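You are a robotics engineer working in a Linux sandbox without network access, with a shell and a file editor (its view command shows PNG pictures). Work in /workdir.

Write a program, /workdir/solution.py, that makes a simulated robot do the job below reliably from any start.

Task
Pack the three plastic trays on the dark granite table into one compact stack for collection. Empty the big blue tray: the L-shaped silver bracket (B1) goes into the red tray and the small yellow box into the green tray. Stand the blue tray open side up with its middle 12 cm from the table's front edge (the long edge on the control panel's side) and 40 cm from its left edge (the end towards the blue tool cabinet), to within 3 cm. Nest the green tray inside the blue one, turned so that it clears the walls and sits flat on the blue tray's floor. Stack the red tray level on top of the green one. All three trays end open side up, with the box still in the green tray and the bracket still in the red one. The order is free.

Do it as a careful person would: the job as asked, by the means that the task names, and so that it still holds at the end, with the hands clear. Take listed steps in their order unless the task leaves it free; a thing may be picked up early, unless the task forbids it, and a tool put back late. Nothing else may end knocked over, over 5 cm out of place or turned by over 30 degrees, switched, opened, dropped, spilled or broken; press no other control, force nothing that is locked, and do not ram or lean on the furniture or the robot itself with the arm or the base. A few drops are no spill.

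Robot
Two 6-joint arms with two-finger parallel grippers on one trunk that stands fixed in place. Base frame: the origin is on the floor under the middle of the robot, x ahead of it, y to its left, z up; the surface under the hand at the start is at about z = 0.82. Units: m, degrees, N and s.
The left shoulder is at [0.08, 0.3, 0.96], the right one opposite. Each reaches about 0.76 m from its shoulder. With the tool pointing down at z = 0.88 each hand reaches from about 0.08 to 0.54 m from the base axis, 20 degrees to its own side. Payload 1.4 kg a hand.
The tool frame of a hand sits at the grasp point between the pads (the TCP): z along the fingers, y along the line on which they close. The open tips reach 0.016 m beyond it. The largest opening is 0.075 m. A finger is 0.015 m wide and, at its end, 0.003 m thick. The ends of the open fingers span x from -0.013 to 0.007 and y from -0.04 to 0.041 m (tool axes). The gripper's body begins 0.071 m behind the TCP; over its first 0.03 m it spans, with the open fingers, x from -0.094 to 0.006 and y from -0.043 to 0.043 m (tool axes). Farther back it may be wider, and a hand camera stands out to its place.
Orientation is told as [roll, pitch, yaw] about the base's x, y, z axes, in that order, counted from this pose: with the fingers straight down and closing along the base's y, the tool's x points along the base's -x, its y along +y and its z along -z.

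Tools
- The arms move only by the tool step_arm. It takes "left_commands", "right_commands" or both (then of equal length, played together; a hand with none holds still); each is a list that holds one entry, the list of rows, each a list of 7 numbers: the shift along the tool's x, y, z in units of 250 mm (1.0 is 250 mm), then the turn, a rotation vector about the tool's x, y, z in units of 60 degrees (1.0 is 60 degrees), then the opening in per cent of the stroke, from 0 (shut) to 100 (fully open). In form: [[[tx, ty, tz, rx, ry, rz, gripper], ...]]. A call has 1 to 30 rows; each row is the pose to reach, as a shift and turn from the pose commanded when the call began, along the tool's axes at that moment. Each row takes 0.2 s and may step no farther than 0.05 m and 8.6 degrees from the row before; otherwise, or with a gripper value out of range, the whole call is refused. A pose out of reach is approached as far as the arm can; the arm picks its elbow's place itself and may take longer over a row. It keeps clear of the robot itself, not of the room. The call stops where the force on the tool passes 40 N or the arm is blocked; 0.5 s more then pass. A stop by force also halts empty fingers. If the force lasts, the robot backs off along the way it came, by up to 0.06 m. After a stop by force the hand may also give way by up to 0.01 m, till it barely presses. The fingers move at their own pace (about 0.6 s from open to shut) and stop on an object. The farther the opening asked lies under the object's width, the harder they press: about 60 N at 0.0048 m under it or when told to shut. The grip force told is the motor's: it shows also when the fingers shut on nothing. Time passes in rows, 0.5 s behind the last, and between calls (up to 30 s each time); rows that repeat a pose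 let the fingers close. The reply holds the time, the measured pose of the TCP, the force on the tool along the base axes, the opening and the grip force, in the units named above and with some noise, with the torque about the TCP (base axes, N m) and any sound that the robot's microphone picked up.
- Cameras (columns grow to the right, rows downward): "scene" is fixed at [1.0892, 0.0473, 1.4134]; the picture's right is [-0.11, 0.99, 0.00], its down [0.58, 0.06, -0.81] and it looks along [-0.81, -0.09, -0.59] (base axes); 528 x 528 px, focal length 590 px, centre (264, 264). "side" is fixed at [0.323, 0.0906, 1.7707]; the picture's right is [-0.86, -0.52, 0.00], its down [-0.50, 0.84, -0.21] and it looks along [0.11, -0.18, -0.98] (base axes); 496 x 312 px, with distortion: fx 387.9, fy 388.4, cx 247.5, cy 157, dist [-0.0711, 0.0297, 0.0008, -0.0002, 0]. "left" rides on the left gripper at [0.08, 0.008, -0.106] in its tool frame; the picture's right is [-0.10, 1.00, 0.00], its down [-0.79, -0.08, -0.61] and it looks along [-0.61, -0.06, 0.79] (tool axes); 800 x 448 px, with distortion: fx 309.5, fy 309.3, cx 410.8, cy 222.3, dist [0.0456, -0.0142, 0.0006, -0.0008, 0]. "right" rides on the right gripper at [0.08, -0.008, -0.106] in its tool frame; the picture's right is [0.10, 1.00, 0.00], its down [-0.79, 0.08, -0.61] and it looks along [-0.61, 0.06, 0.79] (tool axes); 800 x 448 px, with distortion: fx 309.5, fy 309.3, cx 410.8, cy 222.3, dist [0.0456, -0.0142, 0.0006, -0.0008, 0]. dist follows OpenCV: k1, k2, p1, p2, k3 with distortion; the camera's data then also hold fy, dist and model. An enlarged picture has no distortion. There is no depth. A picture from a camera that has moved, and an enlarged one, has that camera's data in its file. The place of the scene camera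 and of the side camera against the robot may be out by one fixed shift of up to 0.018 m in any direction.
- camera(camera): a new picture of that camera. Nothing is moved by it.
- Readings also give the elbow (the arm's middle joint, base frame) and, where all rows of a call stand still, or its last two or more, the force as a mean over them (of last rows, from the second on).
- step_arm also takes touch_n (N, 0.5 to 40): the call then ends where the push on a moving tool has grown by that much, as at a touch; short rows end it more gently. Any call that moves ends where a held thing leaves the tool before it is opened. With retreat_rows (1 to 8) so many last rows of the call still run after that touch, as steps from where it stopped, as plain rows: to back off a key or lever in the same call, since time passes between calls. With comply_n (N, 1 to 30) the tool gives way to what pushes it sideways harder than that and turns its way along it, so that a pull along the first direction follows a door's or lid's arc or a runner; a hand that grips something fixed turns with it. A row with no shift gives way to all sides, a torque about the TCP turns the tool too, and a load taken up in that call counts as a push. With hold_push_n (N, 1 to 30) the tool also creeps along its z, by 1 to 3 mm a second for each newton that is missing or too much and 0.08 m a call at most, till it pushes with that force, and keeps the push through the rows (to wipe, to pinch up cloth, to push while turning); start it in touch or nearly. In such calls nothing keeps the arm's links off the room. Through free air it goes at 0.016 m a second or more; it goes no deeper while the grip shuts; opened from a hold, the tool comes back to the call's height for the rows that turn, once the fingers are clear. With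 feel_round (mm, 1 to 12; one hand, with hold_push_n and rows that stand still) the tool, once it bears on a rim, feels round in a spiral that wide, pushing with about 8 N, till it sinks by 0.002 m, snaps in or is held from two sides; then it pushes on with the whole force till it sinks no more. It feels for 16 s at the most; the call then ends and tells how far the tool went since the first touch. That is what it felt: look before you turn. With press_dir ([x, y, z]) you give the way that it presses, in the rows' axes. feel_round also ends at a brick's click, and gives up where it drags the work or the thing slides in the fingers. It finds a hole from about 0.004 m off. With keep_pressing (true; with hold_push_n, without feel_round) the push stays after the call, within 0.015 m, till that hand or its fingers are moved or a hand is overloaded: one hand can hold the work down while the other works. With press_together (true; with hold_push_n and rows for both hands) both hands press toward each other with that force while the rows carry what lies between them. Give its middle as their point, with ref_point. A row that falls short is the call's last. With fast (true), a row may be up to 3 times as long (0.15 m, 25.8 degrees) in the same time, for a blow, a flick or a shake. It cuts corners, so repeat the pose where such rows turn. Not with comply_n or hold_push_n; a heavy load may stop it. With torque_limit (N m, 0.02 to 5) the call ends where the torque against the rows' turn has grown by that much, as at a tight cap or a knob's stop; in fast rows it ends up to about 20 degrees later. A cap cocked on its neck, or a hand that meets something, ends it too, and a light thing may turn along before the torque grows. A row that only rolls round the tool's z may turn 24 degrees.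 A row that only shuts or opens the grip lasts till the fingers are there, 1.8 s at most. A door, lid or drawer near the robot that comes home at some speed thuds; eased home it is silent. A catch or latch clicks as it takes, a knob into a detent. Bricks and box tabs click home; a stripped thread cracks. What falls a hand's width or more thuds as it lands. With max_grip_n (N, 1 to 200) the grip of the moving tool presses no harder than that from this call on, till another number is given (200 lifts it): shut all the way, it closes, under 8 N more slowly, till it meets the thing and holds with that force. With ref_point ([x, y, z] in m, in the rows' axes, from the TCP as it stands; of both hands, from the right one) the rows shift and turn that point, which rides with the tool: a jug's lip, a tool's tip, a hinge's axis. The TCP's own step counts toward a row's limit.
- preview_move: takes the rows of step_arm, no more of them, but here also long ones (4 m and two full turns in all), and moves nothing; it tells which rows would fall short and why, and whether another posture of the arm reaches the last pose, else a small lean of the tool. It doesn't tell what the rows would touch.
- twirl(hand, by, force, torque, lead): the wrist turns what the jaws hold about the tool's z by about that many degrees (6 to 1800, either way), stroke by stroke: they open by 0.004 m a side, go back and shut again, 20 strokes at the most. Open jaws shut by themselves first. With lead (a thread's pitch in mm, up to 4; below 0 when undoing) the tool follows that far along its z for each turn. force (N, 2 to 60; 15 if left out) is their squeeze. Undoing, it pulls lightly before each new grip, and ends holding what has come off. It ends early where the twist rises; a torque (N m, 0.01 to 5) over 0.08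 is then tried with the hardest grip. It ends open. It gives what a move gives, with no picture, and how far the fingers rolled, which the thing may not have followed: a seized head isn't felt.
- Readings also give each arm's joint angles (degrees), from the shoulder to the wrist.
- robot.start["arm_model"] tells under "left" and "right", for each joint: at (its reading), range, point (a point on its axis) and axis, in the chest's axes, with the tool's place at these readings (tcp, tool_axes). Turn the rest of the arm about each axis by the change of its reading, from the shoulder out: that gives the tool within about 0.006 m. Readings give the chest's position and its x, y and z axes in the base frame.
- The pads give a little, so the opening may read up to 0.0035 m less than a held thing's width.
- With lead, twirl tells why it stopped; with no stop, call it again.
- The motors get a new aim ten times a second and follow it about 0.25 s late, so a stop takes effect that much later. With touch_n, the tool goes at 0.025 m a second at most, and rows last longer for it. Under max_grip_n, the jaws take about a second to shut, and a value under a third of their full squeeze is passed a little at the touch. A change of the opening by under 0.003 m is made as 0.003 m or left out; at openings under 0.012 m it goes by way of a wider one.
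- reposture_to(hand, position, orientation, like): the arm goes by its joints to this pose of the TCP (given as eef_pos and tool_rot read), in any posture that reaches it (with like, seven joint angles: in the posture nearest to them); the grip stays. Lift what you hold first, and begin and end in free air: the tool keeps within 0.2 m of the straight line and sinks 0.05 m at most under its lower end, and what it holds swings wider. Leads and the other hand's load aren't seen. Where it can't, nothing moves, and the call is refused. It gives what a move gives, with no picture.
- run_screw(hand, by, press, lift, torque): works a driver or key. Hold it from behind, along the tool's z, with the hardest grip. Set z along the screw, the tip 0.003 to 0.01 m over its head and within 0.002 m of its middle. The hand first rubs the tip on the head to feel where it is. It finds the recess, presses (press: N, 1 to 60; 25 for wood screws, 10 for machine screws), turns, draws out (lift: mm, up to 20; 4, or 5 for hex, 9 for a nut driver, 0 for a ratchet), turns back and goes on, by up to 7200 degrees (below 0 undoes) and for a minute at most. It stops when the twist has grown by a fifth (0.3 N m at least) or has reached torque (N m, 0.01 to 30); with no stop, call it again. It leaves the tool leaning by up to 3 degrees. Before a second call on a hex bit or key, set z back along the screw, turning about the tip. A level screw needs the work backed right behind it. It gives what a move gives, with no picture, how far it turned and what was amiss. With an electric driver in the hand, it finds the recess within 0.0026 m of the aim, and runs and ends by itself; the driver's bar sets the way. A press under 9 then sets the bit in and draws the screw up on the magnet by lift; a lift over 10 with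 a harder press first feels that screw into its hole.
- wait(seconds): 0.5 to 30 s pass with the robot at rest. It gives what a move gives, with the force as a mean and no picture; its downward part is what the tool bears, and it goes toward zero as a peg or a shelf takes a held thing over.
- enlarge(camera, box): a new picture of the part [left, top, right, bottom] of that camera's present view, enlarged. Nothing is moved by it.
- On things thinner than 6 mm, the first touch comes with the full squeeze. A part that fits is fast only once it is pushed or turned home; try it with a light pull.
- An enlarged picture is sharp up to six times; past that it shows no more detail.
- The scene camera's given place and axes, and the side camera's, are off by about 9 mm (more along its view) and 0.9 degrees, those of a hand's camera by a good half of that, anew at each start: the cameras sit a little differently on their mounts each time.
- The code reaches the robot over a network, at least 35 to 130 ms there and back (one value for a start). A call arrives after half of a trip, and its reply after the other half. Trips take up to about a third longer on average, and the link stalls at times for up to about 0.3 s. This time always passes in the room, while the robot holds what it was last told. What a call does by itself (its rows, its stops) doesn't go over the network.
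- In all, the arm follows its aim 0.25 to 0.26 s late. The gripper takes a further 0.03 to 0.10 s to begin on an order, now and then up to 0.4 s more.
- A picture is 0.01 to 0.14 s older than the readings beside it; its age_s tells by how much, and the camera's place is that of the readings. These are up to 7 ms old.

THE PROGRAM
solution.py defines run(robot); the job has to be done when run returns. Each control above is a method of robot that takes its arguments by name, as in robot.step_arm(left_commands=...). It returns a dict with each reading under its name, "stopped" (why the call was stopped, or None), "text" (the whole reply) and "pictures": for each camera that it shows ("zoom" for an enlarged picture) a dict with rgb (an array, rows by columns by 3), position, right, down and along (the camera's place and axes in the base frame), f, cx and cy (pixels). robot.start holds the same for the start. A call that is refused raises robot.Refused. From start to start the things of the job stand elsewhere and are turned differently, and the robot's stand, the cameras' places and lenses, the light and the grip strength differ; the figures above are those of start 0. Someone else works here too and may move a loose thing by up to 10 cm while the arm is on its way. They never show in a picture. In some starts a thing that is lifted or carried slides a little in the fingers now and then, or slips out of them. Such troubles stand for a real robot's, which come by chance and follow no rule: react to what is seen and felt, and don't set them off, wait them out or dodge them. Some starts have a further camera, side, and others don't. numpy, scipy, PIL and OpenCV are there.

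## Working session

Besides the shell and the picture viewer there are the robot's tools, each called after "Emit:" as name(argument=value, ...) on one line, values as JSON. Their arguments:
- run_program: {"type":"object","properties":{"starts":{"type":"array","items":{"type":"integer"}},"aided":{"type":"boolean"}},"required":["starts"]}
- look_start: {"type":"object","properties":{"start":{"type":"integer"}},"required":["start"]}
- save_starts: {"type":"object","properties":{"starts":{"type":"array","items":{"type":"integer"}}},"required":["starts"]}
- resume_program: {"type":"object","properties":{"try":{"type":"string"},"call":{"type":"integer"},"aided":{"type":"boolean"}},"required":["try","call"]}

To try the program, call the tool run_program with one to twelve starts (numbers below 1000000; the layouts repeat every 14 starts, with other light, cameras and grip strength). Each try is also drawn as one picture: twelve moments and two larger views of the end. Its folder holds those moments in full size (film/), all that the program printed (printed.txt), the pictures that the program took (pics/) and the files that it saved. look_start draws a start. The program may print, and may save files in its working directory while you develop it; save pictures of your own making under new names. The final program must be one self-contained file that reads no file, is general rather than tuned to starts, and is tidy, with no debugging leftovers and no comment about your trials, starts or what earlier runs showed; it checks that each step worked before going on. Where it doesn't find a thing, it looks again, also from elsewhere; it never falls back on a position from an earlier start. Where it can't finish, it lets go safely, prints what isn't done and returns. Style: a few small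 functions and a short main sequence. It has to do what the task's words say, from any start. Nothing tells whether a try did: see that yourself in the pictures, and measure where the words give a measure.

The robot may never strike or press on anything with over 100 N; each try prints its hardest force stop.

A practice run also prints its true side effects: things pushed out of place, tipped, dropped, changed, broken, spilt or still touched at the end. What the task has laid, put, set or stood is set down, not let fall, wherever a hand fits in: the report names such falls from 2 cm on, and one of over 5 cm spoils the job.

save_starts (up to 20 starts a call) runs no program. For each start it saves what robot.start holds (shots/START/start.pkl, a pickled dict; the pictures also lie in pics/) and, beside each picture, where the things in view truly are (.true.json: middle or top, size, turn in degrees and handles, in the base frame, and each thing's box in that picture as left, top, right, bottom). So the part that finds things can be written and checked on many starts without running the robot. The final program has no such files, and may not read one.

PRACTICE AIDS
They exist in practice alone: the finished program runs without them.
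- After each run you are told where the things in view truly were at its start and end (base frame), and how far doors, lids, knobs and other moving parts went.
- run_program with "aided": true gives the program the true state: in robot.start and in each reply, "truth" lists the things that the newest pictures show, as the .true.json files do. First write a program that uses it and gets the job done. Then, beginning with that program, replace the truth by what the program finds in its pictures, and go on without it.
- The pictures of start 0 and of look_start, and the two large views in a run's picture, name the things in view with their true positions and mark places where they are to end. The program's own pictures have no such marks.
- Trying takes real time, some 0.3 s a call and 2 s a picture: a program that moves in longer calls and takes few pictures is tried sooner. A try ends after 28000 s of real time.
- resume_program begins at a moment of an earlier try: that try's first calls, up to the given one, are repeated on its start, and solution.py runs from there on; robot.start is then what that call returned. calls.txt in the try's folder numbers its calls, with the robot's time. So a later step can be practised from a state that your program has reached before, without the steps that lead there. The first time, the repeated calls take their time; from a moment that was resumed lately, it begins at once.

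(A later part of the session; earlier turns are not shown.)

View /workdir/runs/045_start308/film.png

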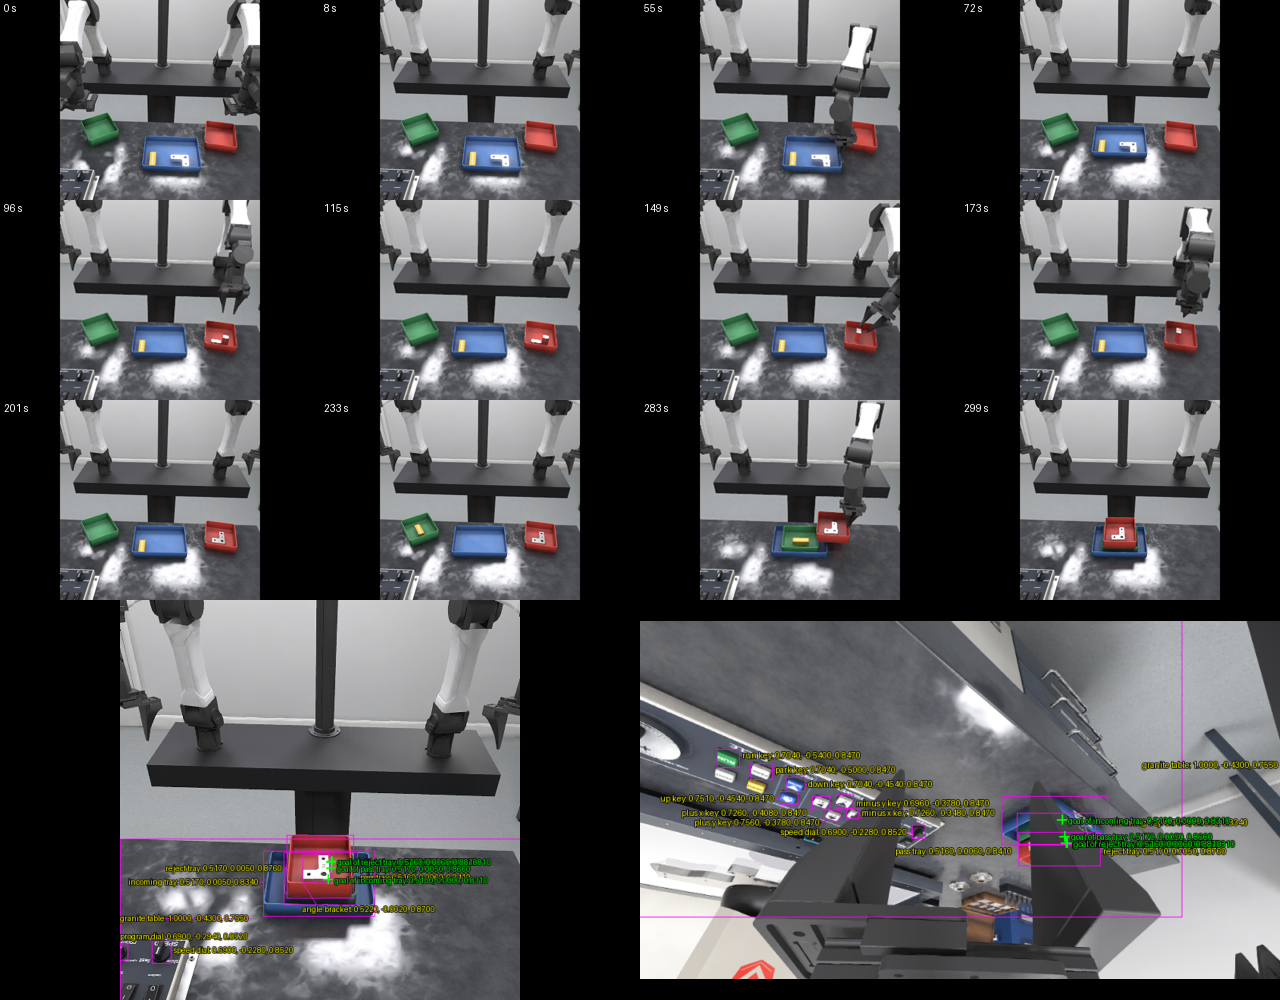

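View /workdir/runs/045_start309/film.png

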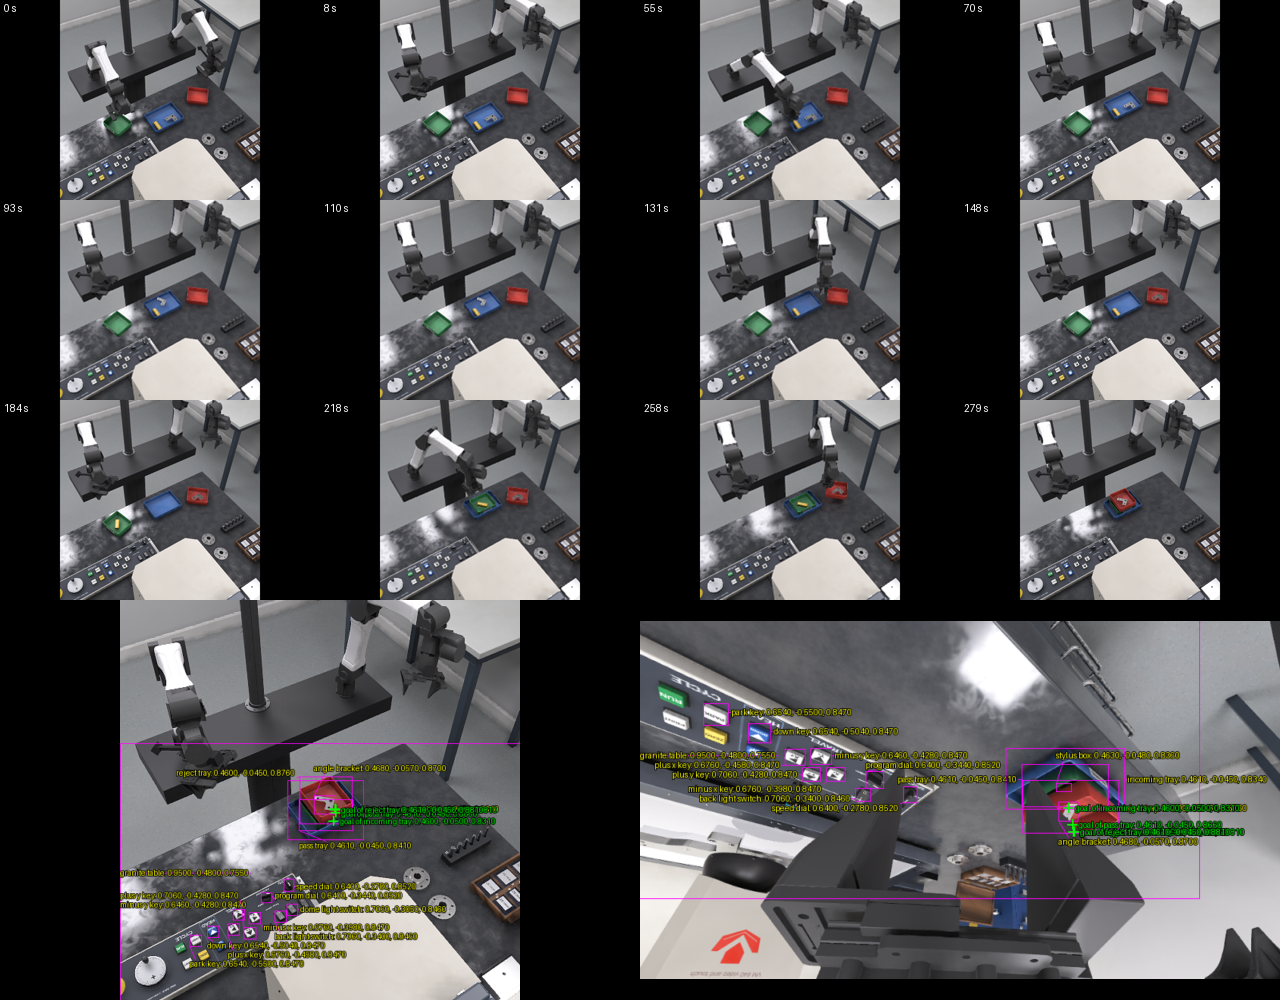

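View /workdir/runs/045_start301/film.png

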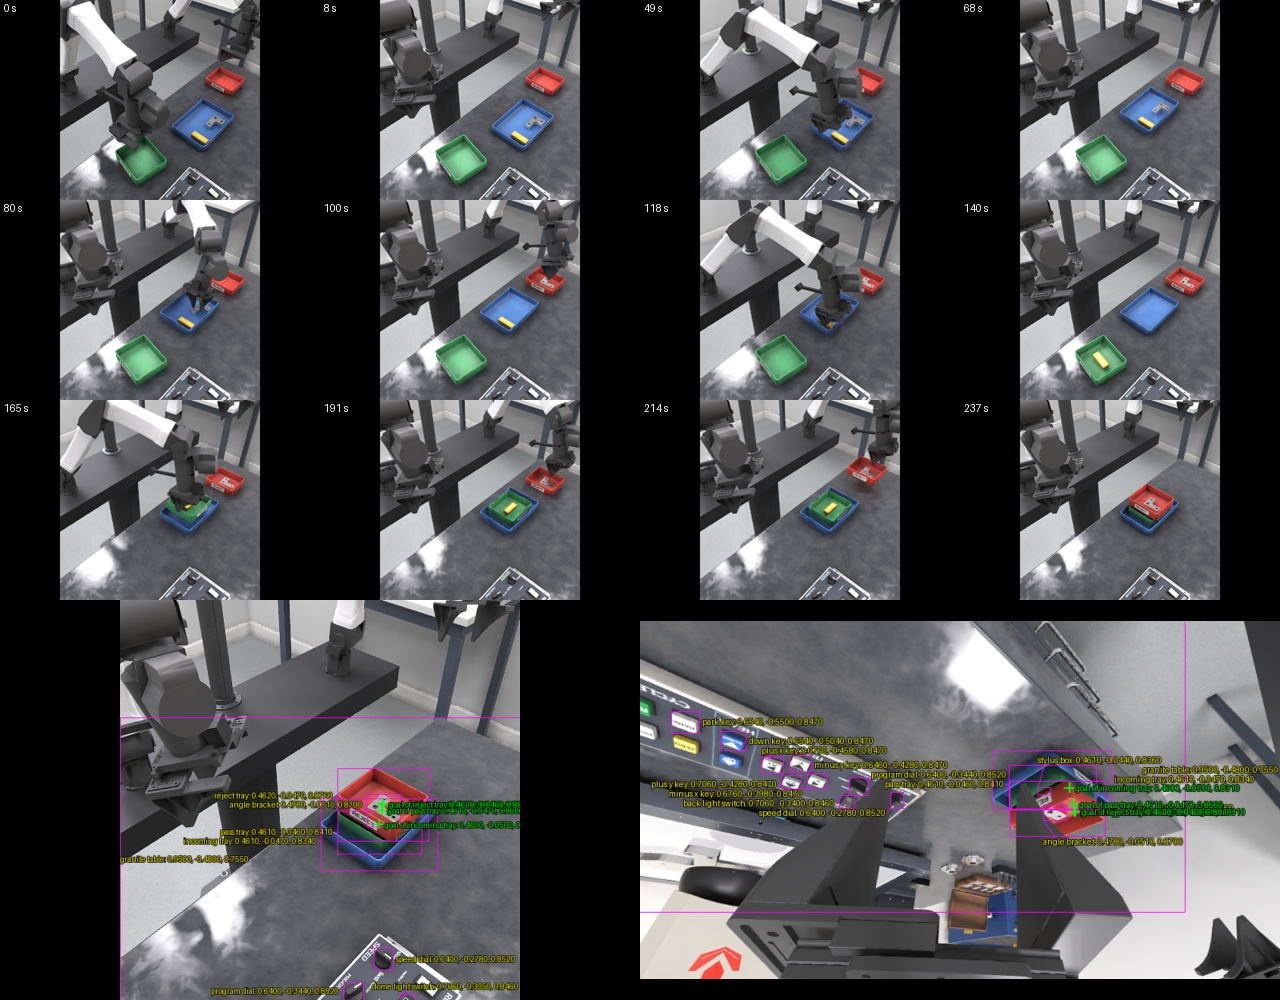

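Emit:
run_program(starts=[312,313,314,315,316,317,318,319,320,321,322,323])

```text
start 312: the program ran to its end; ended at 217 s after 142 calls; force stops 0; side effects: none; picture: runs/046_start312/film.png
truly, at the start (base frame, m): angle bracket middle [0.63, -0.027, 0.831], turned -90.0 degrees; reject tray middle [0.551, 0.176, 0.837], turned 65.0 degrees; stylus box middle [0.627, -0.117, 0.832], turned 0.0 degrees; pass tray middle [0.509, -0.337, 0.837], turned 38.0 degrees; incoming tray middle [0.597, -0.055, 0.834], turned -90.0 degrees; granite table middle [1.0, -0.48, 0.755], turned -90.0 degrees; speed dial middle [0.69, -0.278, 0.852], turned to 75.0 degrees (shut 0.0, open 150.0); program dial middle [0.69, -0.344, 0.852], turned to 0.0 degrees (shut 0.0, open 150.0); minus y key middle [0.696, -0.428, 0.847], slid to -0.0 (shut 0.0, open 0.003); minus x key middle [0.726, -0.398, 0.847], slid to -0.0 (shut 0.0, open 0.003); dome light switch middle [0.756, -0.305, 0.846], turned to -11.0 degrees (shut -11.0, open 11.0); back light switch middle [0.756, -0.34, 0.846], turned to -11.0 degrees (shut -11.0, open 11.0); ring light switch middle [0.756, -0.27, 0.846], turned to 11.0 degrees (shut -11.0, open 11.0); plus x key middle [0.726, -0.458, 0.847], slid to -0.0 (shut 0.0, open 0.003); down key middle [0.704, -0.504, 0.847], slid to -0.0 (shut 0.0, open 0.003); plus y key middle [0.756, -0.428, 0.847], slid to -0.0 (shut 0.0, open 0.003)
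truly, at the end (base frame, m): angle bracket middle [0.51, -0.062, 0.87], turned 177.0 degrees; reject tray middle [0.516, -0.052, 0.876], turned -1.0 degrees; stylus box middle [0.516, -0.047, 0.836], turned 45.0 degrees; pass tray middle [0.517, -0.048, 0.841], turned 90.0 degrees; incoming tray middle [0.514, -0.051, 0.834], turned -90.0 degrees; granite table middle [1.0, -0.48, 0.755], turned -90.0 degrees; program dial middle [0.69, -0.344, 0.852], turned to 0.0 degrees (shut 0.0, open 150.0); minus y key middle [0.696, -0.428, 0.847], slid to -0.0 (shut 0.0, open 0.003); speed dial middle [0.69, -0.278, 0.852], turned to 75.0 degrees (shut 0.0, open 150.0); down key middle [0.704, -0.504, 0.847], slid to -0.0 (shut 0.0, open 0.003); minus x key middle [0.726, -0.398, 0.847], slid to -0.0 (shut 0.0, open 0.003); plus x key middle [0.726, -0.458, 0.847], slid to -0.0 (shut 0.0, open 0.003); park key middle [0.704, -0.55, 0.847], slid to -0.0 (shut 0.0, open 0.003); back light switch middle [0.756, -0.34, 0.846], turned to -11.0 degrees (shut -11.0, open 11.0); plus y key middle [0.756, -0.428, 0.847], slid to -0.0 (shut 0.0, open 0.003); run key middle [0.704, -0.59, 0.847], slid to -0.0 (shut 0.0, open 0.003)
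truly, parts that move: speed dial turns from 0 (shut) to 150 (open) degrees: 75 at the start, 75 to 75 on the way, 75 at the end; program dial turns from 0 (shut) to 150 (open) degrees: 0 at the start, 0 to 0 on the way, 0 at the end; minus y key slides from 0 (shut) to 3 (open) mm: -0 at the start, -0 to -0 on the way, -0 at the end; minus x key slides from 0 (shut) to 3 (open) mm: -0 at the start, -0 to -0 on the way, -0 at the end; dome light switch turns from -11 (shut) to 11 (open) degrees: -11 at the start, -11 to -11 on the way, -11 at the end; back light switch turns from -11 (shut) to 11 (open) degrees: -11 at the start, -11 to -11 on the way, -11 at the end; ring light switch turns from -11 (shut) to 11 (open) degrees: 11 at the start, 11 to 11 on the way, 11 at the end; plus x key slides from 0 (shut) to 3 (open) mm: -0 at the start, -0 to -0 on the way, -0 at the end
The trays are stacked, with the box in the green one and the bracket in the red one.

start 313: the program ran to its end; ended at 229 s after 164 calls; force stops 0; side effects: none; picture: runs/046_start313/film.png
truly, at the start (base frame, m): angle bracket middle [0.578, 0.076, 0.831], turned -90.0 degrees; reject tray middle [0.463, 0.262, 0.837], turned -129.0 degrees; stylus box middle [0.575, -0.014, 0.832], turned 0.0 degrees; pass tray middle [0.437, -0.248, 0.837], turned -44.0 degrees; incoming tray middle [0.545, 0.048, 0.834], turned -90.0 degrees; granite table middle [0.95, -0.38, 0.755], turned -90.0 degrees; program dial middle [0.64, -0.244, 0.852], turned to 0.0 degrees (shut 0.0, open 150.0); minus y key middle [0.646, -0.328, 0.847], slid to -0.0 (shut 0.0, open 0.003); speed dial middle [0.64, -0.178, 0.852], turned to 75.0 degrees (shut 0.0, open 150.0);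 down key middle [0.654, -0.404, 0.847], slid to -0.0 (shut 0.0, open 0.003); minus x key middle [0.676, -0.298, 0.847], slid to -0.0 (shut 0.0, open 0.003); plus x key middle [0.676, -0.358, 0.847], slid to -0.0 (shut 0.0, open 0.003); plus y key middle [0.706, -0.328, 0.847], slid to -0.0 (shut 0.0, open 0.003); back light switch middle [0.706, -0.24, 0.846], turned to -11.0 degrees (shut -11.0, open 11.0); dome light switch middle [0.706, -0.205, 0.846], turned to -11.0 degrees (shut -11.0, open 11.0); ring light switch middle [0.706, -0.17, 0.846], turned to 11.0 degrees (shut -11.0, open 11.0)
truly, at the end (base frame, m): angle bracket middle [0.482, 0.054, 0.87], turned -140.0 degrees; reject tray middle [0.46, 0.054, 0.876], turned 180.0 degrees; stylus box middle [0.463, 0.051, 0.836], turned -45.0 degrees; pass tray middle [0.463, 0.053, 0.841], turned -90.0 degrees; incoming tray middle [0.461, 0.05, 0.834], turned -90.0 degrees; granite table middle [0.95, -0.38, 0.755], turned -90.0 degrees; minus y key middle [0.646, -0.328, 0.847], slid to -0.0 (shut 0.0, open 0.003); down key middle [0.654, -0.404, 0.847], slid to -0.0 (shut 0.0, open 0.003); park key middle [0.654, -0.45, 0.847], slid to -0.0 (shut 0.0, open 0.003); program dial middle [0.64, -0.244, 0.852], turned to 0.0 degrees (shut 0.0, open 150.0); run key middle [0.654, -0.49, 0.847], slid to -0.0 (shut 0.0, open 0.003); plus x key middle [0.676, -0.358, 0.847], slid to -0.0 (shut 0.0, open 0.003); minus x key middle [0.676, -0.298, 0.847], slid to -0.0 (shut 0.0, open 0.003); up key middle [0.701, -0.404, 0.847], slid to -0.0 (shut 0.0, open 0.003); speed dial middle [0.64, -0.178, 0.852], turned to 75.0 degrees (shut 0.0, open 150.0); zero key middle [0.701, -0.45, 0.847], slid to -0.0 (shut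 0.0, open 0.003)
truly, parts that move: program dial turns from 0 (shut) to 150 (open) degrees: 0 at the start, 0 to 0 on the way, 0 at the end; minus y key slides from 0 (shut) to 3 (open) mm: -0 at the start, -0 to -0 on the way, -0 at the end; speed dial turns from 0 (shut) to 150 (open) degrees: 75 at the start, 75 to 75 on the way, 75 at the end; down key slides from 0 (shut) to 3 (open) mm: -0 at the start, -0 to -0 on the way, -0 at the end; minus x key slides from 0 (shut) to 3 (open) mm: -0 at the start, -0 to -0 on the way, -0 at the end; plus x key slides from 0 (shut) to 3 (open) mm: -0 at the start, -0 to -0 on the way, -0 at the end; plus y key slides from 0 (shut) to 3 (open) mm: -0 at the start, -0 to -0 on the way, -0 at the end; back light switch turns from -11 (shut) to 11 (open) degrees: -11 at the start, -11 to -11 on the way, -11 at the end
The red tray slipped out of the fingers.
The trays are stacked, with the box in the green one and the bracket in the red one.

start 314: the program ran to its end; ended at 217 s after 134 calls; force stops 0; side effects: none; picture: runs/046_start314/film.png
truly, at the start (base frame, m): angle bracket middle [0.632, -0.025, 0.831], turned -90.0 degrees; reject tray middle [0.499, 0.166, 0.837], turned 124.0 degrees; stylus box middle [0.629, -0.115, 0.832], turned 0.0 degrees; pass tray middle [0.518, -0.331, 0.837], turned 20.0 degrees; incoming tray middle [0.599, -0.053, 0.834], turned -90.0 degrees; granite table middle [0.95, -0.48, 0.755], turned -90.0 degrees; speed dial middle [0.64, -0.278, 0.852], turned to 75.0 degrees (shut 0.0, open 150.0); program dial middle [0.64, -0.344, 0.852], turned to 0.0 degrees (shut 0.0, open 150.0); minus y key middle [0.646, -0.428, 0.847], slid to -0.0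 (shut 0.0, open 0.003); minus x key middle [0.676, -0.398, 0.847], slid to -0.0 (shut 0.0, open 0.003); dome light switch middle [0.706, -0.305, 0.846], turned to -11.0 degrees (shut -11.0, open 11.0); ring light switch middle [0.706, -0.27, 0.846], turned to 11.0 degrees (shut -11.0, open 11.0); back light switch middle [0.706, -0.34, 0.846], turned to -11.0 degrees (shut -11.0, open 11.0); plus x key middle [0.676, -0.458, 0.847], slid to -0.0 (shut 0.0, open 0.003); down key middle [0.654, -0.504, 0.847], slid to -0.0 (shut 0.0, open 0.003); plus y key middle [0.706, -0.428, 0.847], slid to -0.0 (shut 0.0, open 0.003)
truly, at the end (base frame, m): angle bracket middle [0.452, -0.048, 0.87], turned 136.0 degrees; reject tray middle [0.465, -0.047, 0.876], turned 1.0 degrees; stylus box middle [0.465, -0.045, 0.836], turned 45.0 degrees; pass tray middle [0.463, -0.046, 0.841], turned 91.0 degrees; incoming tray middle [0.463, -0.046, 0.834], turned -90.0 degrees; granite table middle [0.95, -0.48, 0.755], turned -90.0 degrees; program dial middle [0.64, -0.344, 0.852], turned to 0.0 degrees (shut 0.0, open 150.0); minus y key middle [0.646, -0.428, 0.847], slid to -0.0 (shut 0.0, open 0.003); speed dial middle [0.64, -0.278, 0.852], turned to 75.0 degrees (shut 0.0, open 150.0); minus x key middle [0.676, -0.398, 0.847], slid to -0.0 (shut 0.0, open 0.003); down key middle [0.654, -0.504, 0.847], slid to -0.0 (shut 0.0, open 0.003); plus x key middle [0.676, -0.458, 0.847], slid to -0.0 (shut 0.0, open 0.003); park key middle [0.654, -0.55, 0.847], slid to -0.0 (shut 0.0, open 0.003); back light switch middle [0.706, -0.34, 0.846], turned to -11.0 degrees (shut -11.0, open 11.0); plus y key middle [0.706, -0.428, 0.847], slid to -0.0 (shut 0.0, open 0.003); dome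 light switch middle [0.706, -0.305, 0.846], turned to -11.0 degrees (shut -11.0, open 11.0)
truly, parts that move: speed dial turns from 0 (shut) to 150 (open) degrees: 75 at the start, 75 to 75 on the way, 75 at the end; program dial turns from 0 (shut) to 150 (open) degrees: 0 at the start, 0 to 0 on the way, 0 at the end; minus y key slides from 0 (shut) to 3 (open) mm: -0 at the start, -0 to -0 on the way, -0 at the end; minus x key slides from 0 (shut) to 3 (open) mm: -0 at the start, -0 to -0 on the way, -0 at the end; dome light switch turns from -11 (shut) to 11 (open) degrees: -11 at the start, -11 to -11 on the way, -11 at the end; ring light switch turns from -11 (shut) to 11 (open) degrees: 11 at the start, 11 to 11 on the way, 11 at the end; back light switch turns from -11 (shut) to 11 (open) degrees: -11 at the start, -11 to -11 on the way, -11 at the end; plus x key slides from 0 (shut) to 3 (open) mm: -0 at the start, -0 to -0 on the way, -0 at the end
The trays are stacked, with the box in the green one and the bracket in the red one.

start 315: the program ran to its end; ended at 211 s after 139 calls; force stops 0; side effects: none; picture: runs/046_start315/film.png
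truly, at the start (base frame, m): angle bracket middle [0.569, -0.041, 0.831], turned -90.0 degrees; reject tray middle [0.47, 0.185, 0.837], turned 0.0 degrees; stylus box middle [0.566, -0.131, 0.832], turned 0.0 degrees; pass tray middle [0.481, -0.322, 0.837], turned -11.0 degrees; incoming tray middle [0.536, -0.069, 0.834], turned -90.0 degrees; granite table middle [0.95, -0.48, 0.755], turned -90.0 degrees; speed dial middle [0.64, -0.278, 0.852], turned to 75.0 degrees (shut 0.0, open 150.0); program dial middle [0.64, -0.344, 0.852], turned to 0.0 degrees (shut 0.0, open 150.0); minus y key middle [0.646, -0.428, 0.847], slid to -0.0 (shut 0.0, open 0.003); minus x key middle [0.676, -0.398, 0.847], slid to -0.0 (shut 0.0, open 0.003); dome light switch middle [0.706, -0.305, 0.846], turned to -11.0 degrees (shut -11.0, open 11.0); back light switch middle [0.706, -0.34, 0.846], turned to -11.0 degrees (shut -11.0, open 11.0); ring light switch middle [0.706, -0.27, 0.846], turned to 11.0 degrees (shut -11.0, open 11.0); plus x key middle [0.676, -0.458, 0.847], slid to -0.0 (shut 0.0, open 0.003); down key middle [0.654, -0.504, 0.847], slid to -0.0 (shut 0.0, open 0.003); plus y key middle [0.706, -0.428, 0.847], slid to -0.0 (shut 0.0, open 0.003)
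truly, at the end (base frame, m): angle bracket middle [0.475, -0.043, 0.87], turned 0.0 degrees; reject tray middle [0.46, -0.046, 0.876], turned 2.0 degrees; stylus box middle [0.458, -0.044, 0.836], turned 91.0 degrees; pass tray middle [0.458, -0.045, 0.841], turned 91.0 degrees; incoming tray middle [0.458, -0.046, 0.834], turned -89.0 degrees; granite table middle [0.95, -0.48, 0.755], turned -90.0 degrees; program dial middle [0.64, -0.344, 0.852], turned to 0.0 degrees (shut 0.0, open 150.0); speed dial middle [0.64, -0.278, 0.852], turned to 75.0 degrees (shut 0.0, open 150.0); minus y key middle [0.646, -0.428, 0.847], slid to -0.0 (shut 0.0, open 0.003); minus x key middle [0.676, -0.398, 0.847], slid to -0.0 (shut 0.0, open 0.003); down key middle [0.654, -0.504, 0.847], slid to -0.0 (shut 0.0, open 0.003); plus x key middle [0.676, -0.458, 0.847], slid to -0.0 (shut 0.0, open 0.003); back light switch middle [0.706, -0.34, 0.846], turned to -11.0 degrees (shut -11.0, open 11.0); dome light switch middle [0.706, -0.305, 0.846], turned to -11.0 degrees (shut -11.0, open 11.0); park key middle [0.654, -0.55, 0.847], slid to -0.0 (shut 0.0, open 0.003); plus y key middle [0.706, -0.428, 0.847], slid to -0.0 (shut 0.0, open 0.003)
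truly, parts that move: speed dial turns from 0 (shut) to 150 (open) degrees: 75 at the start, 75 to 75 on the way, 75 at the end; program dial turns from 0 (shut) to 150 (open) degrees: 0 at the start, 0 to 0 on the way, 0 at the end; minus y key slides from 0 (shut) to 3 (open) mm: -0 at the start, -0 to -0 on the way, -0 at the end; minus x key slides from 0 (shut) to 3 (open) mm: -0 at the start, -0 to -0 on the way, -0 at the end; dome light switch turns from -11 (shut) to 11 (open) degrees: -11 at the start, -11 to -11 on the way, -11 at the end; back light switch turns from -11 (shut) to 11 (open) degrees: -11 at the start, -11 to -11 on the way, -11 at the end; ring light switch turns from -11 (shut) to 11 (open) degrees: 11 at the start, 11 to 11 on the way, 11 at the end; plus x key slides from 0 (shut) to 3 (open) mm: -0 at the start, -0 to -0 on the way, -0 at the end
The trays are stacked, with the box in the green one and the bracket in the red one.

start 316: the program ran to its end; ended at 375 s after 225 calls; force stops 0; side effects: none; picture: runs/046_start316/film.png
truly, at the start (base frame, m): angle bracket middle [0.621, 0.002, 0.831], turned -90.0 degrees; reject tray middle [0.474, 0.158, 0.837], turned -17.0 degrees; stylus box middle [0.618, -0.088, 0.832], turned 0.0 degrees; pass tray middle [0.535, -0.336, 0.837], turned 13.0 degrees; incoming tray middle [0.588, -0.026, 0.834], turned -90.0 degrees; granite table middle [1.0, -0.48, 0.755], turned -90.0 degrees; speed dial middle [0.69, -0.278, 0.852], turned to 75.0 degrees (shut 0.0, open 150.0); program dial middle [0.69, -0.344, 0.852], turned to 0.0 degrees (shut 0.0, open 150.0); minus y key middle [0.696, -0.428, 0.847], slid to -0.0 (shut 0.0, open 0.003); minus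 x key middle [0.726, -0.398, 0.847], slid to -0.0 (shut 0.0, open 0.003); dome light switch middle [0.756, -0.305, 0.846], turned to -11.0 degrees (shut -11.0, open 11.0); back light switch middle [0.756, -0.34, 0.846], turned to -11.0 degrees (shut -11.0, open 11.0); ring light switch middle [0.756, -0.27, 0.846], turned to 11.0 degrees (shut -11.0, open 11.0); plus x key middle [0.726, -0.458, 0.847], slid to -0.0 (shut 0.0, open 0.003); down key middle [0.704, -0.504, 0.847], slid to -0.0 (shut 0.0, open 0.003); plus y key middle [0.756, -0.428, 0.847], slid to -0.0 (shut 0.0, open 0.003)
truly, at the end (base frame, m): angle bracket middle [0.523, -0.058, 0.87], turned -92.0 degrees; reject tray middle [0.519, -0.043, 0.876], turned -2.0 degrees; stylus box middle [0.497, -0.06, 0.836], turned 87.0 degrees; pass tray middle [0.52, -0.042, 0.841], turned 88.0 degrees; incoming tray middle [0.518, -0.045, 0.834], turned -92.0 degrees; granite table middle [1.0, -0.48, 0.755], turned -90.0 degrees; program dial middle [0.69, -0.344, 0.852], turned to 0.0 degrees (shut 0.0, open 150.0); minus y key middle [0.696, -0.428, 0.847], slid to -0.0 (shut 0.0, open 0.003); speed dial middle [0.69, -0.278, 0.852], turned to 75.0 degrees (shut 0.0, open 150.0); minus x key middle [0.726, -0.398, 0.847], slid to -0.0 (shut 0.0, open 0.003); down key middle [0.704, -0.504, 0.847], slid to -0.0 (shut 0.0, open 0.003); plus x key middle [0.726, -0.458, 0.847], slid to -0.0 (shut 0.0, open 0.003); park key middle [0.704, -0.55, 0.847], slid to -0.0 (shut 0.0, open 0.003); back light switch middle [0.756, -0.34, 0.846], turned to -11.0 degrees (shut -11.0, open 11.0); plus y key middle [0.756, -0.428, 0.847], slid to -0.0 (shut 0.0, open 0.003); dome light switch middle [0.756, -0.305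, 0.846], turned to -11.0 degrees (shut -11.0, open 11.0)
truly, parts that move: speed dial turns from 0 (shut) to 150 (open) degrees: 75 at the start, 75 to 75 on the way, 75 at the end; program dial turns from 0 (shut) to 150 (open) degrees: 0 at the start, 0 to 0 on the way, 0 at the end; minus y key slides from 0 (shut) to 3 (open) mm: -0 at the start, -0 to -0 on the way, -0 at the end; minus x key slides from 0 (shut) to 3 (open) mm: -0 at the start, -0 to -0 on the way, -0 at the end; dome light switch turns from -11 (shut) to 11 (open) degrees: -11 at the start, -11 to -11 on the way, -11 at the end; back light switch turns from -11 (shut) to 11 (open) degrees: -11 at the start, -11 to -11 on the way, -11 at the end; ring light switch turns from -11 (shut) to 11 (open) degrees: 11 at the start, 11 to 11 on the way, 11 at the end; plus x key slides from 0 (shut) to 3 (open) mm: -0 at the start, -0 to -0 on the way, -0 at the end
The bracket slipped out of the fingers.
The red tray slipped out of the fingers.
The trays are stacked, with the box in the green one and the bracket in the red one.

start 317: the program ran to its end; ended at 209 s after 136 calls; force stops 0; side effects: none; picture: runs/046_start317/film.png
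truly, at the start (base frame, m): angle bracket middle [0.604, 0.083, 0.831], turned -90.0 degrees; reject tray middle [0.518, 0.272, 0.837], turned -157.0 degrees; stylus box middle [0.601, -0.007, 0.832], turned 0.0 degrees; pass tray middle [0.46, -0.193, 0.837], turned 14.0 degrees; incoming tray middle [0.571, 0.055, 0.834], turned -90.0 degrees; granite table middle [0.95, -0.43, 0.755], turned -90.0 degrees; program dial middle [0.64, -0.294, 0.852], turned to 0.0 degrees (shut 0.0, open 150.0); speed dial middle [0.64, -0.228, 0.852], turned to 75.0 degrees (shut 0.0, open 150.0); minus y key middle [0.646, -0.378, 0.847], slid to -0.0 (shut 0.0, open 0.003); minus x key middle [0.676, -0.348, 0.847], slid to -0.0 (shut 0.0, open 0.003); plus x key middle [0.676, -0.408, 0.847], slid to -0.0 (shut 0.0, open 0.003); down key middle [0.654, -0.454, 0.847], slid to -0.0 (shut 0.0, open 0.003); back light switch middle [0.706, -0.29, 0.846], turned to -11.0 degrees (shut -11.0, open 11.0); dome light switch middle [0.706, -0.255, 0.846], turned to -11.0 degrees (shut -11.0, open 11.0); plus y key middle [0.706, -0.378, 0.847], slid to -0.0 (shut 0.0, open 0.003); ring light switch middle [0.706, -0.22, 0.846], turned to 11.0 degrees (shut -11.0, open 11.0)
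truly, at the end (base frame, m): angle bracket middle [0.476, 0.003, 0.87], turned -44.0 degrees; reject tray middle [0.466, 0.005, 0.876], turned -179.0 degrees; stylus box middle [0.464, 0.005, 0.836], turned 91.0 degrees; pass tray middle [0.464, 0.005, 0.841], turned 90.0 degrees; incoming tray middle [0.464, 0.002, 0.834], turned -90.0 degrees; granite table middle [0.95, -0.43, 0.755], turned -90.0 degrees; program dial middle [0.64, -0.294, 0.852], turned to 0.0 degrees (shut 0.0, open 150.0); minus y key middle [0.646, -0.378, 0.847], slid to -0.0 (shut 0.0, open 0.003); speed dial middle [0.64, -0.228, 0.852], turned to 75.0 degrees (shut 0.0, open 150.0); down key middle [0.654, -0.454, 0.847], slid to -0.0 (shut 0.0, open 0.003); minus x key middle [0.676, -0.348, 0.847], slid to -0.0 (shut 0.0, open 0.003); plus x key middle [0.676, -0.408, 0.847], slid to -0.0 (shut 0.0, open 0.003); park key middle [0.654, -0.5, 0.847], slid to -0.0 (shut 0.0, open 0.003); run key middle [0.654, -0.54, 0.847], slid to -0.0 (shut 0.0, open 0.003); plus y key middle [0.706, -0.378, 0.847], slid to -0.0 (shut 0.0, open 0.003); back light switch middle [0.706, -0.29, 0.846], turned to -11.0 degrees (shut -11.0, open 11.0)
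truly, parts that move: program dial turns from 0 (shut) to 150 (open) degrees: 0 at the start, 0 to 0 on the way, 0 at the end; speed dial turns from 0 (shut) to 150 (open) degrees: 75 at the start, 75 to 75 on the way, 75 at the end; minus y key slides from 0 (shut) to 3 (open) mm: -0 at the start, -0 to -0 on the way, -0 at the end; minus x key slides from 0 (shut) to 3 (open) mm: -0 at the start, -0 to -0 on the way, -0 at the end; plus x key slides from 0 (shut) to 3 (open) mm: -0 at the start, -0 to -0 on the way, -0 at the end; down key slides from 0 (shut) to 3 (open) mm: -0 at the start, -0 to -0 on the way, -0 at the end; back light switch turns from -11 (shut) to 11 (open) degrees: -11 at the start, -11 to -11 on the way, -11 at the end; dome light switch turns from -11 (shut) to 11 (open) degrees: -11 at the start, -11 to -11 on the way, -11 at the end
The trays are stacked, with the box in the green one and the bracket in the red one.

start 318: the program ran to its end; ended at 205 s after 136 calls; force stops 0; side effects: none; picture: runs/046_start318/film.png
truly, at the start (base frame, m): angle bracket middle [0.589, 0.063, 0.831], turned -90.0 degrees; reject tray middle [0.51, 0.28, 0.837], turned 69.0 degrees; stylus box middle [0.586, -0.027, 0.832], turned 0.0 degrees; pass tray middle [0.466, -0.184, 0.837], turned 128.0 degrees; incoming tray middle [0.556, 0.035, 0.834], turned -90.0 degrees; granite table middle [0.9, -0.38, 0.755], turned -90.0 degrees; program dial middle [0.59, -0.244, 0.852], turned to 0.0 degrees (shut 0.0, open 150.0); minus y key middle [0.596, -0.328, 0.847], slid to -0.0 (shut 0.0, open 0.003); speed dial middle [0.59, -0.178, 0.852], turned to 75.0 degrees (shut 0.0, open 150.0); minus x key middle [0.626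, -0.298, 0.847], slid to -0.0 (shut 0.0, open 0.003); down key middle [0.604, -0.404, 0.847], slid to -0.0 (shut 0.0, open 0.003); plus x key middle [0.626, -0.358, 0.847], slid to -0.0 (shut 0.0, open 0.003); park key middle [0.604, -0.45, 0.847], slid to -0.0 (shut 0.0, open 0.003); plus y key middle [0.656, -0.328, 0.847], slid to -0.0 (shut 0.0, open 0.003); back light switch middle [0.656, -0.24, 0.846], turned to -11.0 degrees (shut -11.0, open 11.0); up key middle [0.651, -0.404, 0.847], slid to -0.0 (shut 0.0, open 0.003)
truly, at the end (base frame, m): angle bracket middle [0.421, 0.039, 0.87], turned -90.0 degrees; reject tray middle [0.414, 0.05, 0.876], turned 0.0 degrees; stylus box middle [0.416, 0.051, 0.836], turned -1.0 degrees; pass tray middle [0.415, 0.054, 0.841], turned 90.0 degrees; incoming tray middle [0.413, 0.051, 0.834], turned -90.0 degrees; granite table middle [0.9, -0.38, 0.755], turned -90.0 degrees; minus y key middle [0.596, -0.328, 0.847], slid to -0.0 (shut 0.0, open 0.003); down key middle [0.604, -0.404, 0.847], slid to -0.0 (shut 0.0, open 0.003); program dial middle [0.59, -0.244, 0.852], turned to 0.0 degrees (shut 0.0, open 150.0); park key middle [0.604, -0.45, 0.847], slid to -0.0 (shut 0.0, open 0.003); plus x key middle [0.626, -0.358, 0.847], slid to -0.0 (shut 0.0, open 0.003); run key middle [0.604, -0.49, 0.847], slid to -0.0 (shut 0.0, open 0.003); minus x key middle [0.626, -0.298, 0.847], slid to -0.0 (shut 0.0, open 0.003); speed dial middle [0.59, -0.178, 0.852], turned to 75.0 degrees (shut 0.0, open 150.0); up key middle [0.651, -0.404, 0.847], slid to -0.0 (shut 0.0, open 0.003); plus y key middle [0.656, -0.328, 0.847], slid to -0.0 (shut 0.0, open 0.003)
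truly, parts that move: program dial turns from 0 (shut) to 150 (open) degrees: 0 at the start, 0 to 0 on the way, 0 at the end; minus y key slides from 0 (shut) to 3 (open) mm: -0 at the start, -0 to -0 on the way, -0 at the end; speed dial turns from 0 (shut) to 150 (open) degrees: 75 at the start, 75 to 75 on the way, 75 at the end; minus x key slides from 0 (shut) to 3 (open) mm: -0 at the start, -0 to -0 on the way, -0 at the end; down key slides from 0 (shut) to 3 (open) mm: -0 at the start, -0 to -0 on the way, -0 at the end; plus x key slides from 0 (shut) to 3 (open) mm: -0 at the start, -0 to -0 on the way, -0 at the end; park key slides from 0 (shut) to 3 (open) mm: -0 at the start, -0 to -0 on the way, -0 at the end; plus y key slides from 0 (shut) to 3 (open) mm: -0 at the start, -0 to -0 on the way, -0 at the end
The trays are stacked, with the box in the green one and the bracket in the red one.

start 319: the program ran to its end; ended at 204 s after 135 calls; force stops 0; side effects: none; picture: runs/046_start319/film.png
truly, at the start (base frame, m): angle bracket middle [0.61, -0.004, 0.831], turned -90.0 degrees; reject tray middle [0.556, 0.221, 0.837], turned 133.0 degrees; stylus box middle [0.607, -0.094, 0.832], turned 0.0 degrees; pass tray middle [0.478, -0.22, 0.837], turned -147.0 degrees; incoming tray middle [0.577, -0.032, 0.834], turned -90.0 degrees; granite table middle [0.95, -0.43, 0.755], turned -90.0 degrees; program dial middle [0.64, -0.294, 0.852], turned to 0.0 degrees (shut 0.0, open 150.0); speed dial middle [0.64, -0.228, 0.852], turned to 75.0 degrees (shut 0.0, open 150.0); minus y key middle [0.646, -0.378, 0.847], slid to -0.0 (shut 0.0, open 0.003); minus x key middle [0.676, -0.348, 0.847], slid to -0.0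 (shut 0.0, open 0.003); back light switch middle [0.706, -0.29, 0.846], turned to -11.0 degrees (shut -11.0, open 11.0); dome light switch middle [0.706, -0.255, 0.846], turned to -11.0 degrees (shut -11.0, open 11.0); ring light switch middle [0.706, -0.22, 0.846], turned to 11.0 degrees (shut -11.0, open 11.0); park key middle [0.654, -0.5, 0.847], slid to -0.0 (shut 0.0, open 0.003); run key middle [0.654, -0.54, 0.847], slid to -0.0 (shut 0.0, open 0.003); zero key middle [0.701, -0.5, 0.847], slid to -0.0 (shut 0.0, open 0.003)
truly, at the end (base frame, m): angle bracket middle [0.468, 0.015, 0.87], turned 43.0 degrees; reject tray middle [0.465, 0.005, 0.876], turned 179.0 degrees; stylus box middle [0.465, 0.006, 0.836], turned 89.0 degrees; pass tray middle [0.464, 0.007, 0.841], turned -91.0 degrees; incoming tray middle [0.465, 0.005, 0.834], turned -91.0 degrees; granite table middle [0.95, -0.43, 0.755], turned -90.0 degrees; minus y key middle [0.646, -0.378, 0.847], slid to -0.0 (shut 0.0, open 0.003); program dial middle [0.64, -0.294, 0.852], turned to 0.0 degrees (shut 0.0, open 150.0); down key middle [0.654, -0.454, 0.847], slid to -0.0 (shut 0.0, open 0.003); speed dial middle [0.64, -0.228, 0.852], turned to 75.0 degrees (shut 0.0, open 150.0); minus x key middle [0.676, -0.348, 0.847], slid to -0.0 (shut 0.0, open 0.003); plus x key middle [0.676, -0.408, 0.847], slid to -0.0 (shut 0.0, open 0.003); park key middle [0.654, -0.5, 0.847], slid to -0.0 (shut 0.0, open 0.003); run key middle [0.654, -0.54, 0.847], slid to -0.0 (shut 0.0, open 0.003); plus y key middle [0.706, -0.378, 0.847], slid to -0.0 (shut 0.0, open 0.003); up key middle [0.701, -0.454, 0.847], slid to -0.0 (shut 0.0, open 0.003)
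truly, parts that move: program dial turns from 0 (shut) to 150 (open) degrees: 0 at the start, 0 to 0 on the way, 0 at the end; speed dial turns from 0 (shut) to 150 (open) degrees: 75 at the start, 75 to 75 on the way, 75 at the end; minus y key slides from 0 (shut) to 3 (open) mm: -0 at the start, -0 to -0 on the way, -0 at the end; minus x key slides from 0 (shut) to 3 (open) mm: -0 at the start, -0 to -0 on the way, -0 at the end; back light switch turns from -11 (shut) to 11 (open) degrees: -11 at the start, -11 to -11 on the way, -11 at the end; dome light switch turns from -11 (shut) to 11 (open) degrees: -11 at the start, -11 to -11 on the way, -11 at the end; ring light switch turns from -11 (shut) to 11 (open) degrees: 11 at the start, 11 to 11 on the way, 11 at the end; park key slides from 0 (shut) to 3 (open) mm: -0 at the start, -0 to -0 on the way, -0 at the end
The trays are stacked, with the box in the green one and the bracket in the red one.

start 320: the program ran to its end; ended at 216 s after 140 calls; force stops 0; side effects: none; picture: runs/046_start320/film.png
truly, at the start (base frame, m): angle bracket middle [0.601, -0.067, 0.831], turned -90.0 degrees; reject tray middle [0.545, 0.174, 0.837], turned -18.0 degrees; stylus box middle [0.598, -0.157, 0.832], turned 0.0 degrees; pass tray middle [0.511, -0.319, 0.837], turned 0.0 degrees; incoming tray middle [0.568, -0.095, 0.834], turned -90.0 degrees; granite table middle [1.0, -0.48, 0.755], turned -90.0 degrees; speed dial middle [0.69, -0.278, 0.852], turned to 75.0 degrees (shut 0.0, open 150.0); program dial middle [0.69, -0.344, 0.852], turned to 0.0 degrees (shut 0.0, open 150.0); minus y key middle [0.696, -0.428, 0.847], slid to -0.0 (shut 0.0, open 0.003); minus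 x key middle [0.726, -0.398, 0.847], slid to -0.0 (shut 0.0, open 0.003); dome light switch middle [0.756, -0.305, 0.846], turned to -11.0 degrees (shut -11.0, open 11.0); ring light switch middle [0.756, -0.27, 0.846], turned to 11.0 degrees (shut -11.0, open 11.0); back light switch middle [0.756, -0.34, 0.846], turned to -11.0 degrees (shut -11.0, open 11.0); plus x key middle [0.726, -0.458, 0.847], slid to -0.0 (shut 0.0, open 0.003); down key middle [0.704, -0.504, 0.847], slid to -0.0 (shut 0.0, open 0.003); plus y key middle [0.756, -0.428, 0.847], slid to -0.0 (shut 0.0, open 0.003)
truly, at the end (base frame, m): angle bracket middle [0.535, -0.054, 0.87], turned -90.0 degrees; reject tray middle [0.52, -0.046, 0.876], turned 0.0 degrees; stylus box middle [0.515, -0.042, 0.836], turned 91.0 degrees; pass tray middle [0.515, -0.045, 0.841], turned 90.0 degrees; incoming tray middle [0.514, -0.045, 0.834], turned -90.0 degrees; granite table middle [1.0, -0.48, 0.755], turned -90.0 degrees; program dial middle [0.69, -0.344, 0.852], turned to 0.0 degrees (shut 0.0, open 150.0); speed dial middle [0.69, -0.278, 0.852], turned to 75.0 degrees (shut 0.0, open 150.0); minus y key middle [0.696, -0.428, 0.847], slid to -0.0 (shut 0.0, open 0.003); minus x key middle [0.726, -0.398, 0.847], slid to -0.0 (shut 0.0, open 0.003); down key middle [0.704, -0.504, 0.847], slid to -0.0 (shut 0.0, open 0.003); plus x key middle [0.726, -0.458, 0.847], slid to -0.0 (shut 0.0, open 0.003); park key middle [0.704, -0.55, 0.847], slid to -0.0 (shut 0.0, open 0.003); back light switch middle [0.756, -0.34, 0.846], turned to -11.0 degrees (shut -11.0, open 11.0); dome light switch middle [0.756, -0.305, 0.846], turned to -11.0 degrees (shut -11.0, open 11.0); plus y key middle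 [0.756, -0.428, 0.847], slid to -0.0 (shut 0.0, open 0.003)
truly, parts that move: speed dial turns from 0 (shut) to 150 (open) degrees: 75 at the start, 75 to 75 on the way, 75 at the end; program dial turns from 0 (shut) to 150 (open) degrees: 0 at the start, 0 to 0 on the way, 0 at the end; minus y key slides from 0 (shut) to 3 (open) mm: -0 at the start, -0 to -0 on the way, -0 at the end; minus x key slides from 0 (shut) to 3 (open) mm: -0 at the start, -0 to -0 on the way, -0 at the end; dome light switch turns from -11 (shut) to 11 (open) degrees: -11 at the start, -11 to -11 on the way, -11 at the end; ring light switch turns from -11 (shut) to 11 (open) degrees: 11 at the start, 11 to 11 on the way, 11 at the end; back light switch turns from -11 (shut) to 11 (open) degrees: -11 at the start, -11 to -11 on the way, -11 at the end; plus x key slides from 0 (shut) to 3 (open) mm: -0 at the start, -0 to -0 on the way, -0 at the end
The trays are stacked, with the box in the green one and the bracket in the red one.

start 321: the program ran to its end; ended at 213 s after 138 calls; force stops 0; side effects: none; picture: runs/046_start321/film.png
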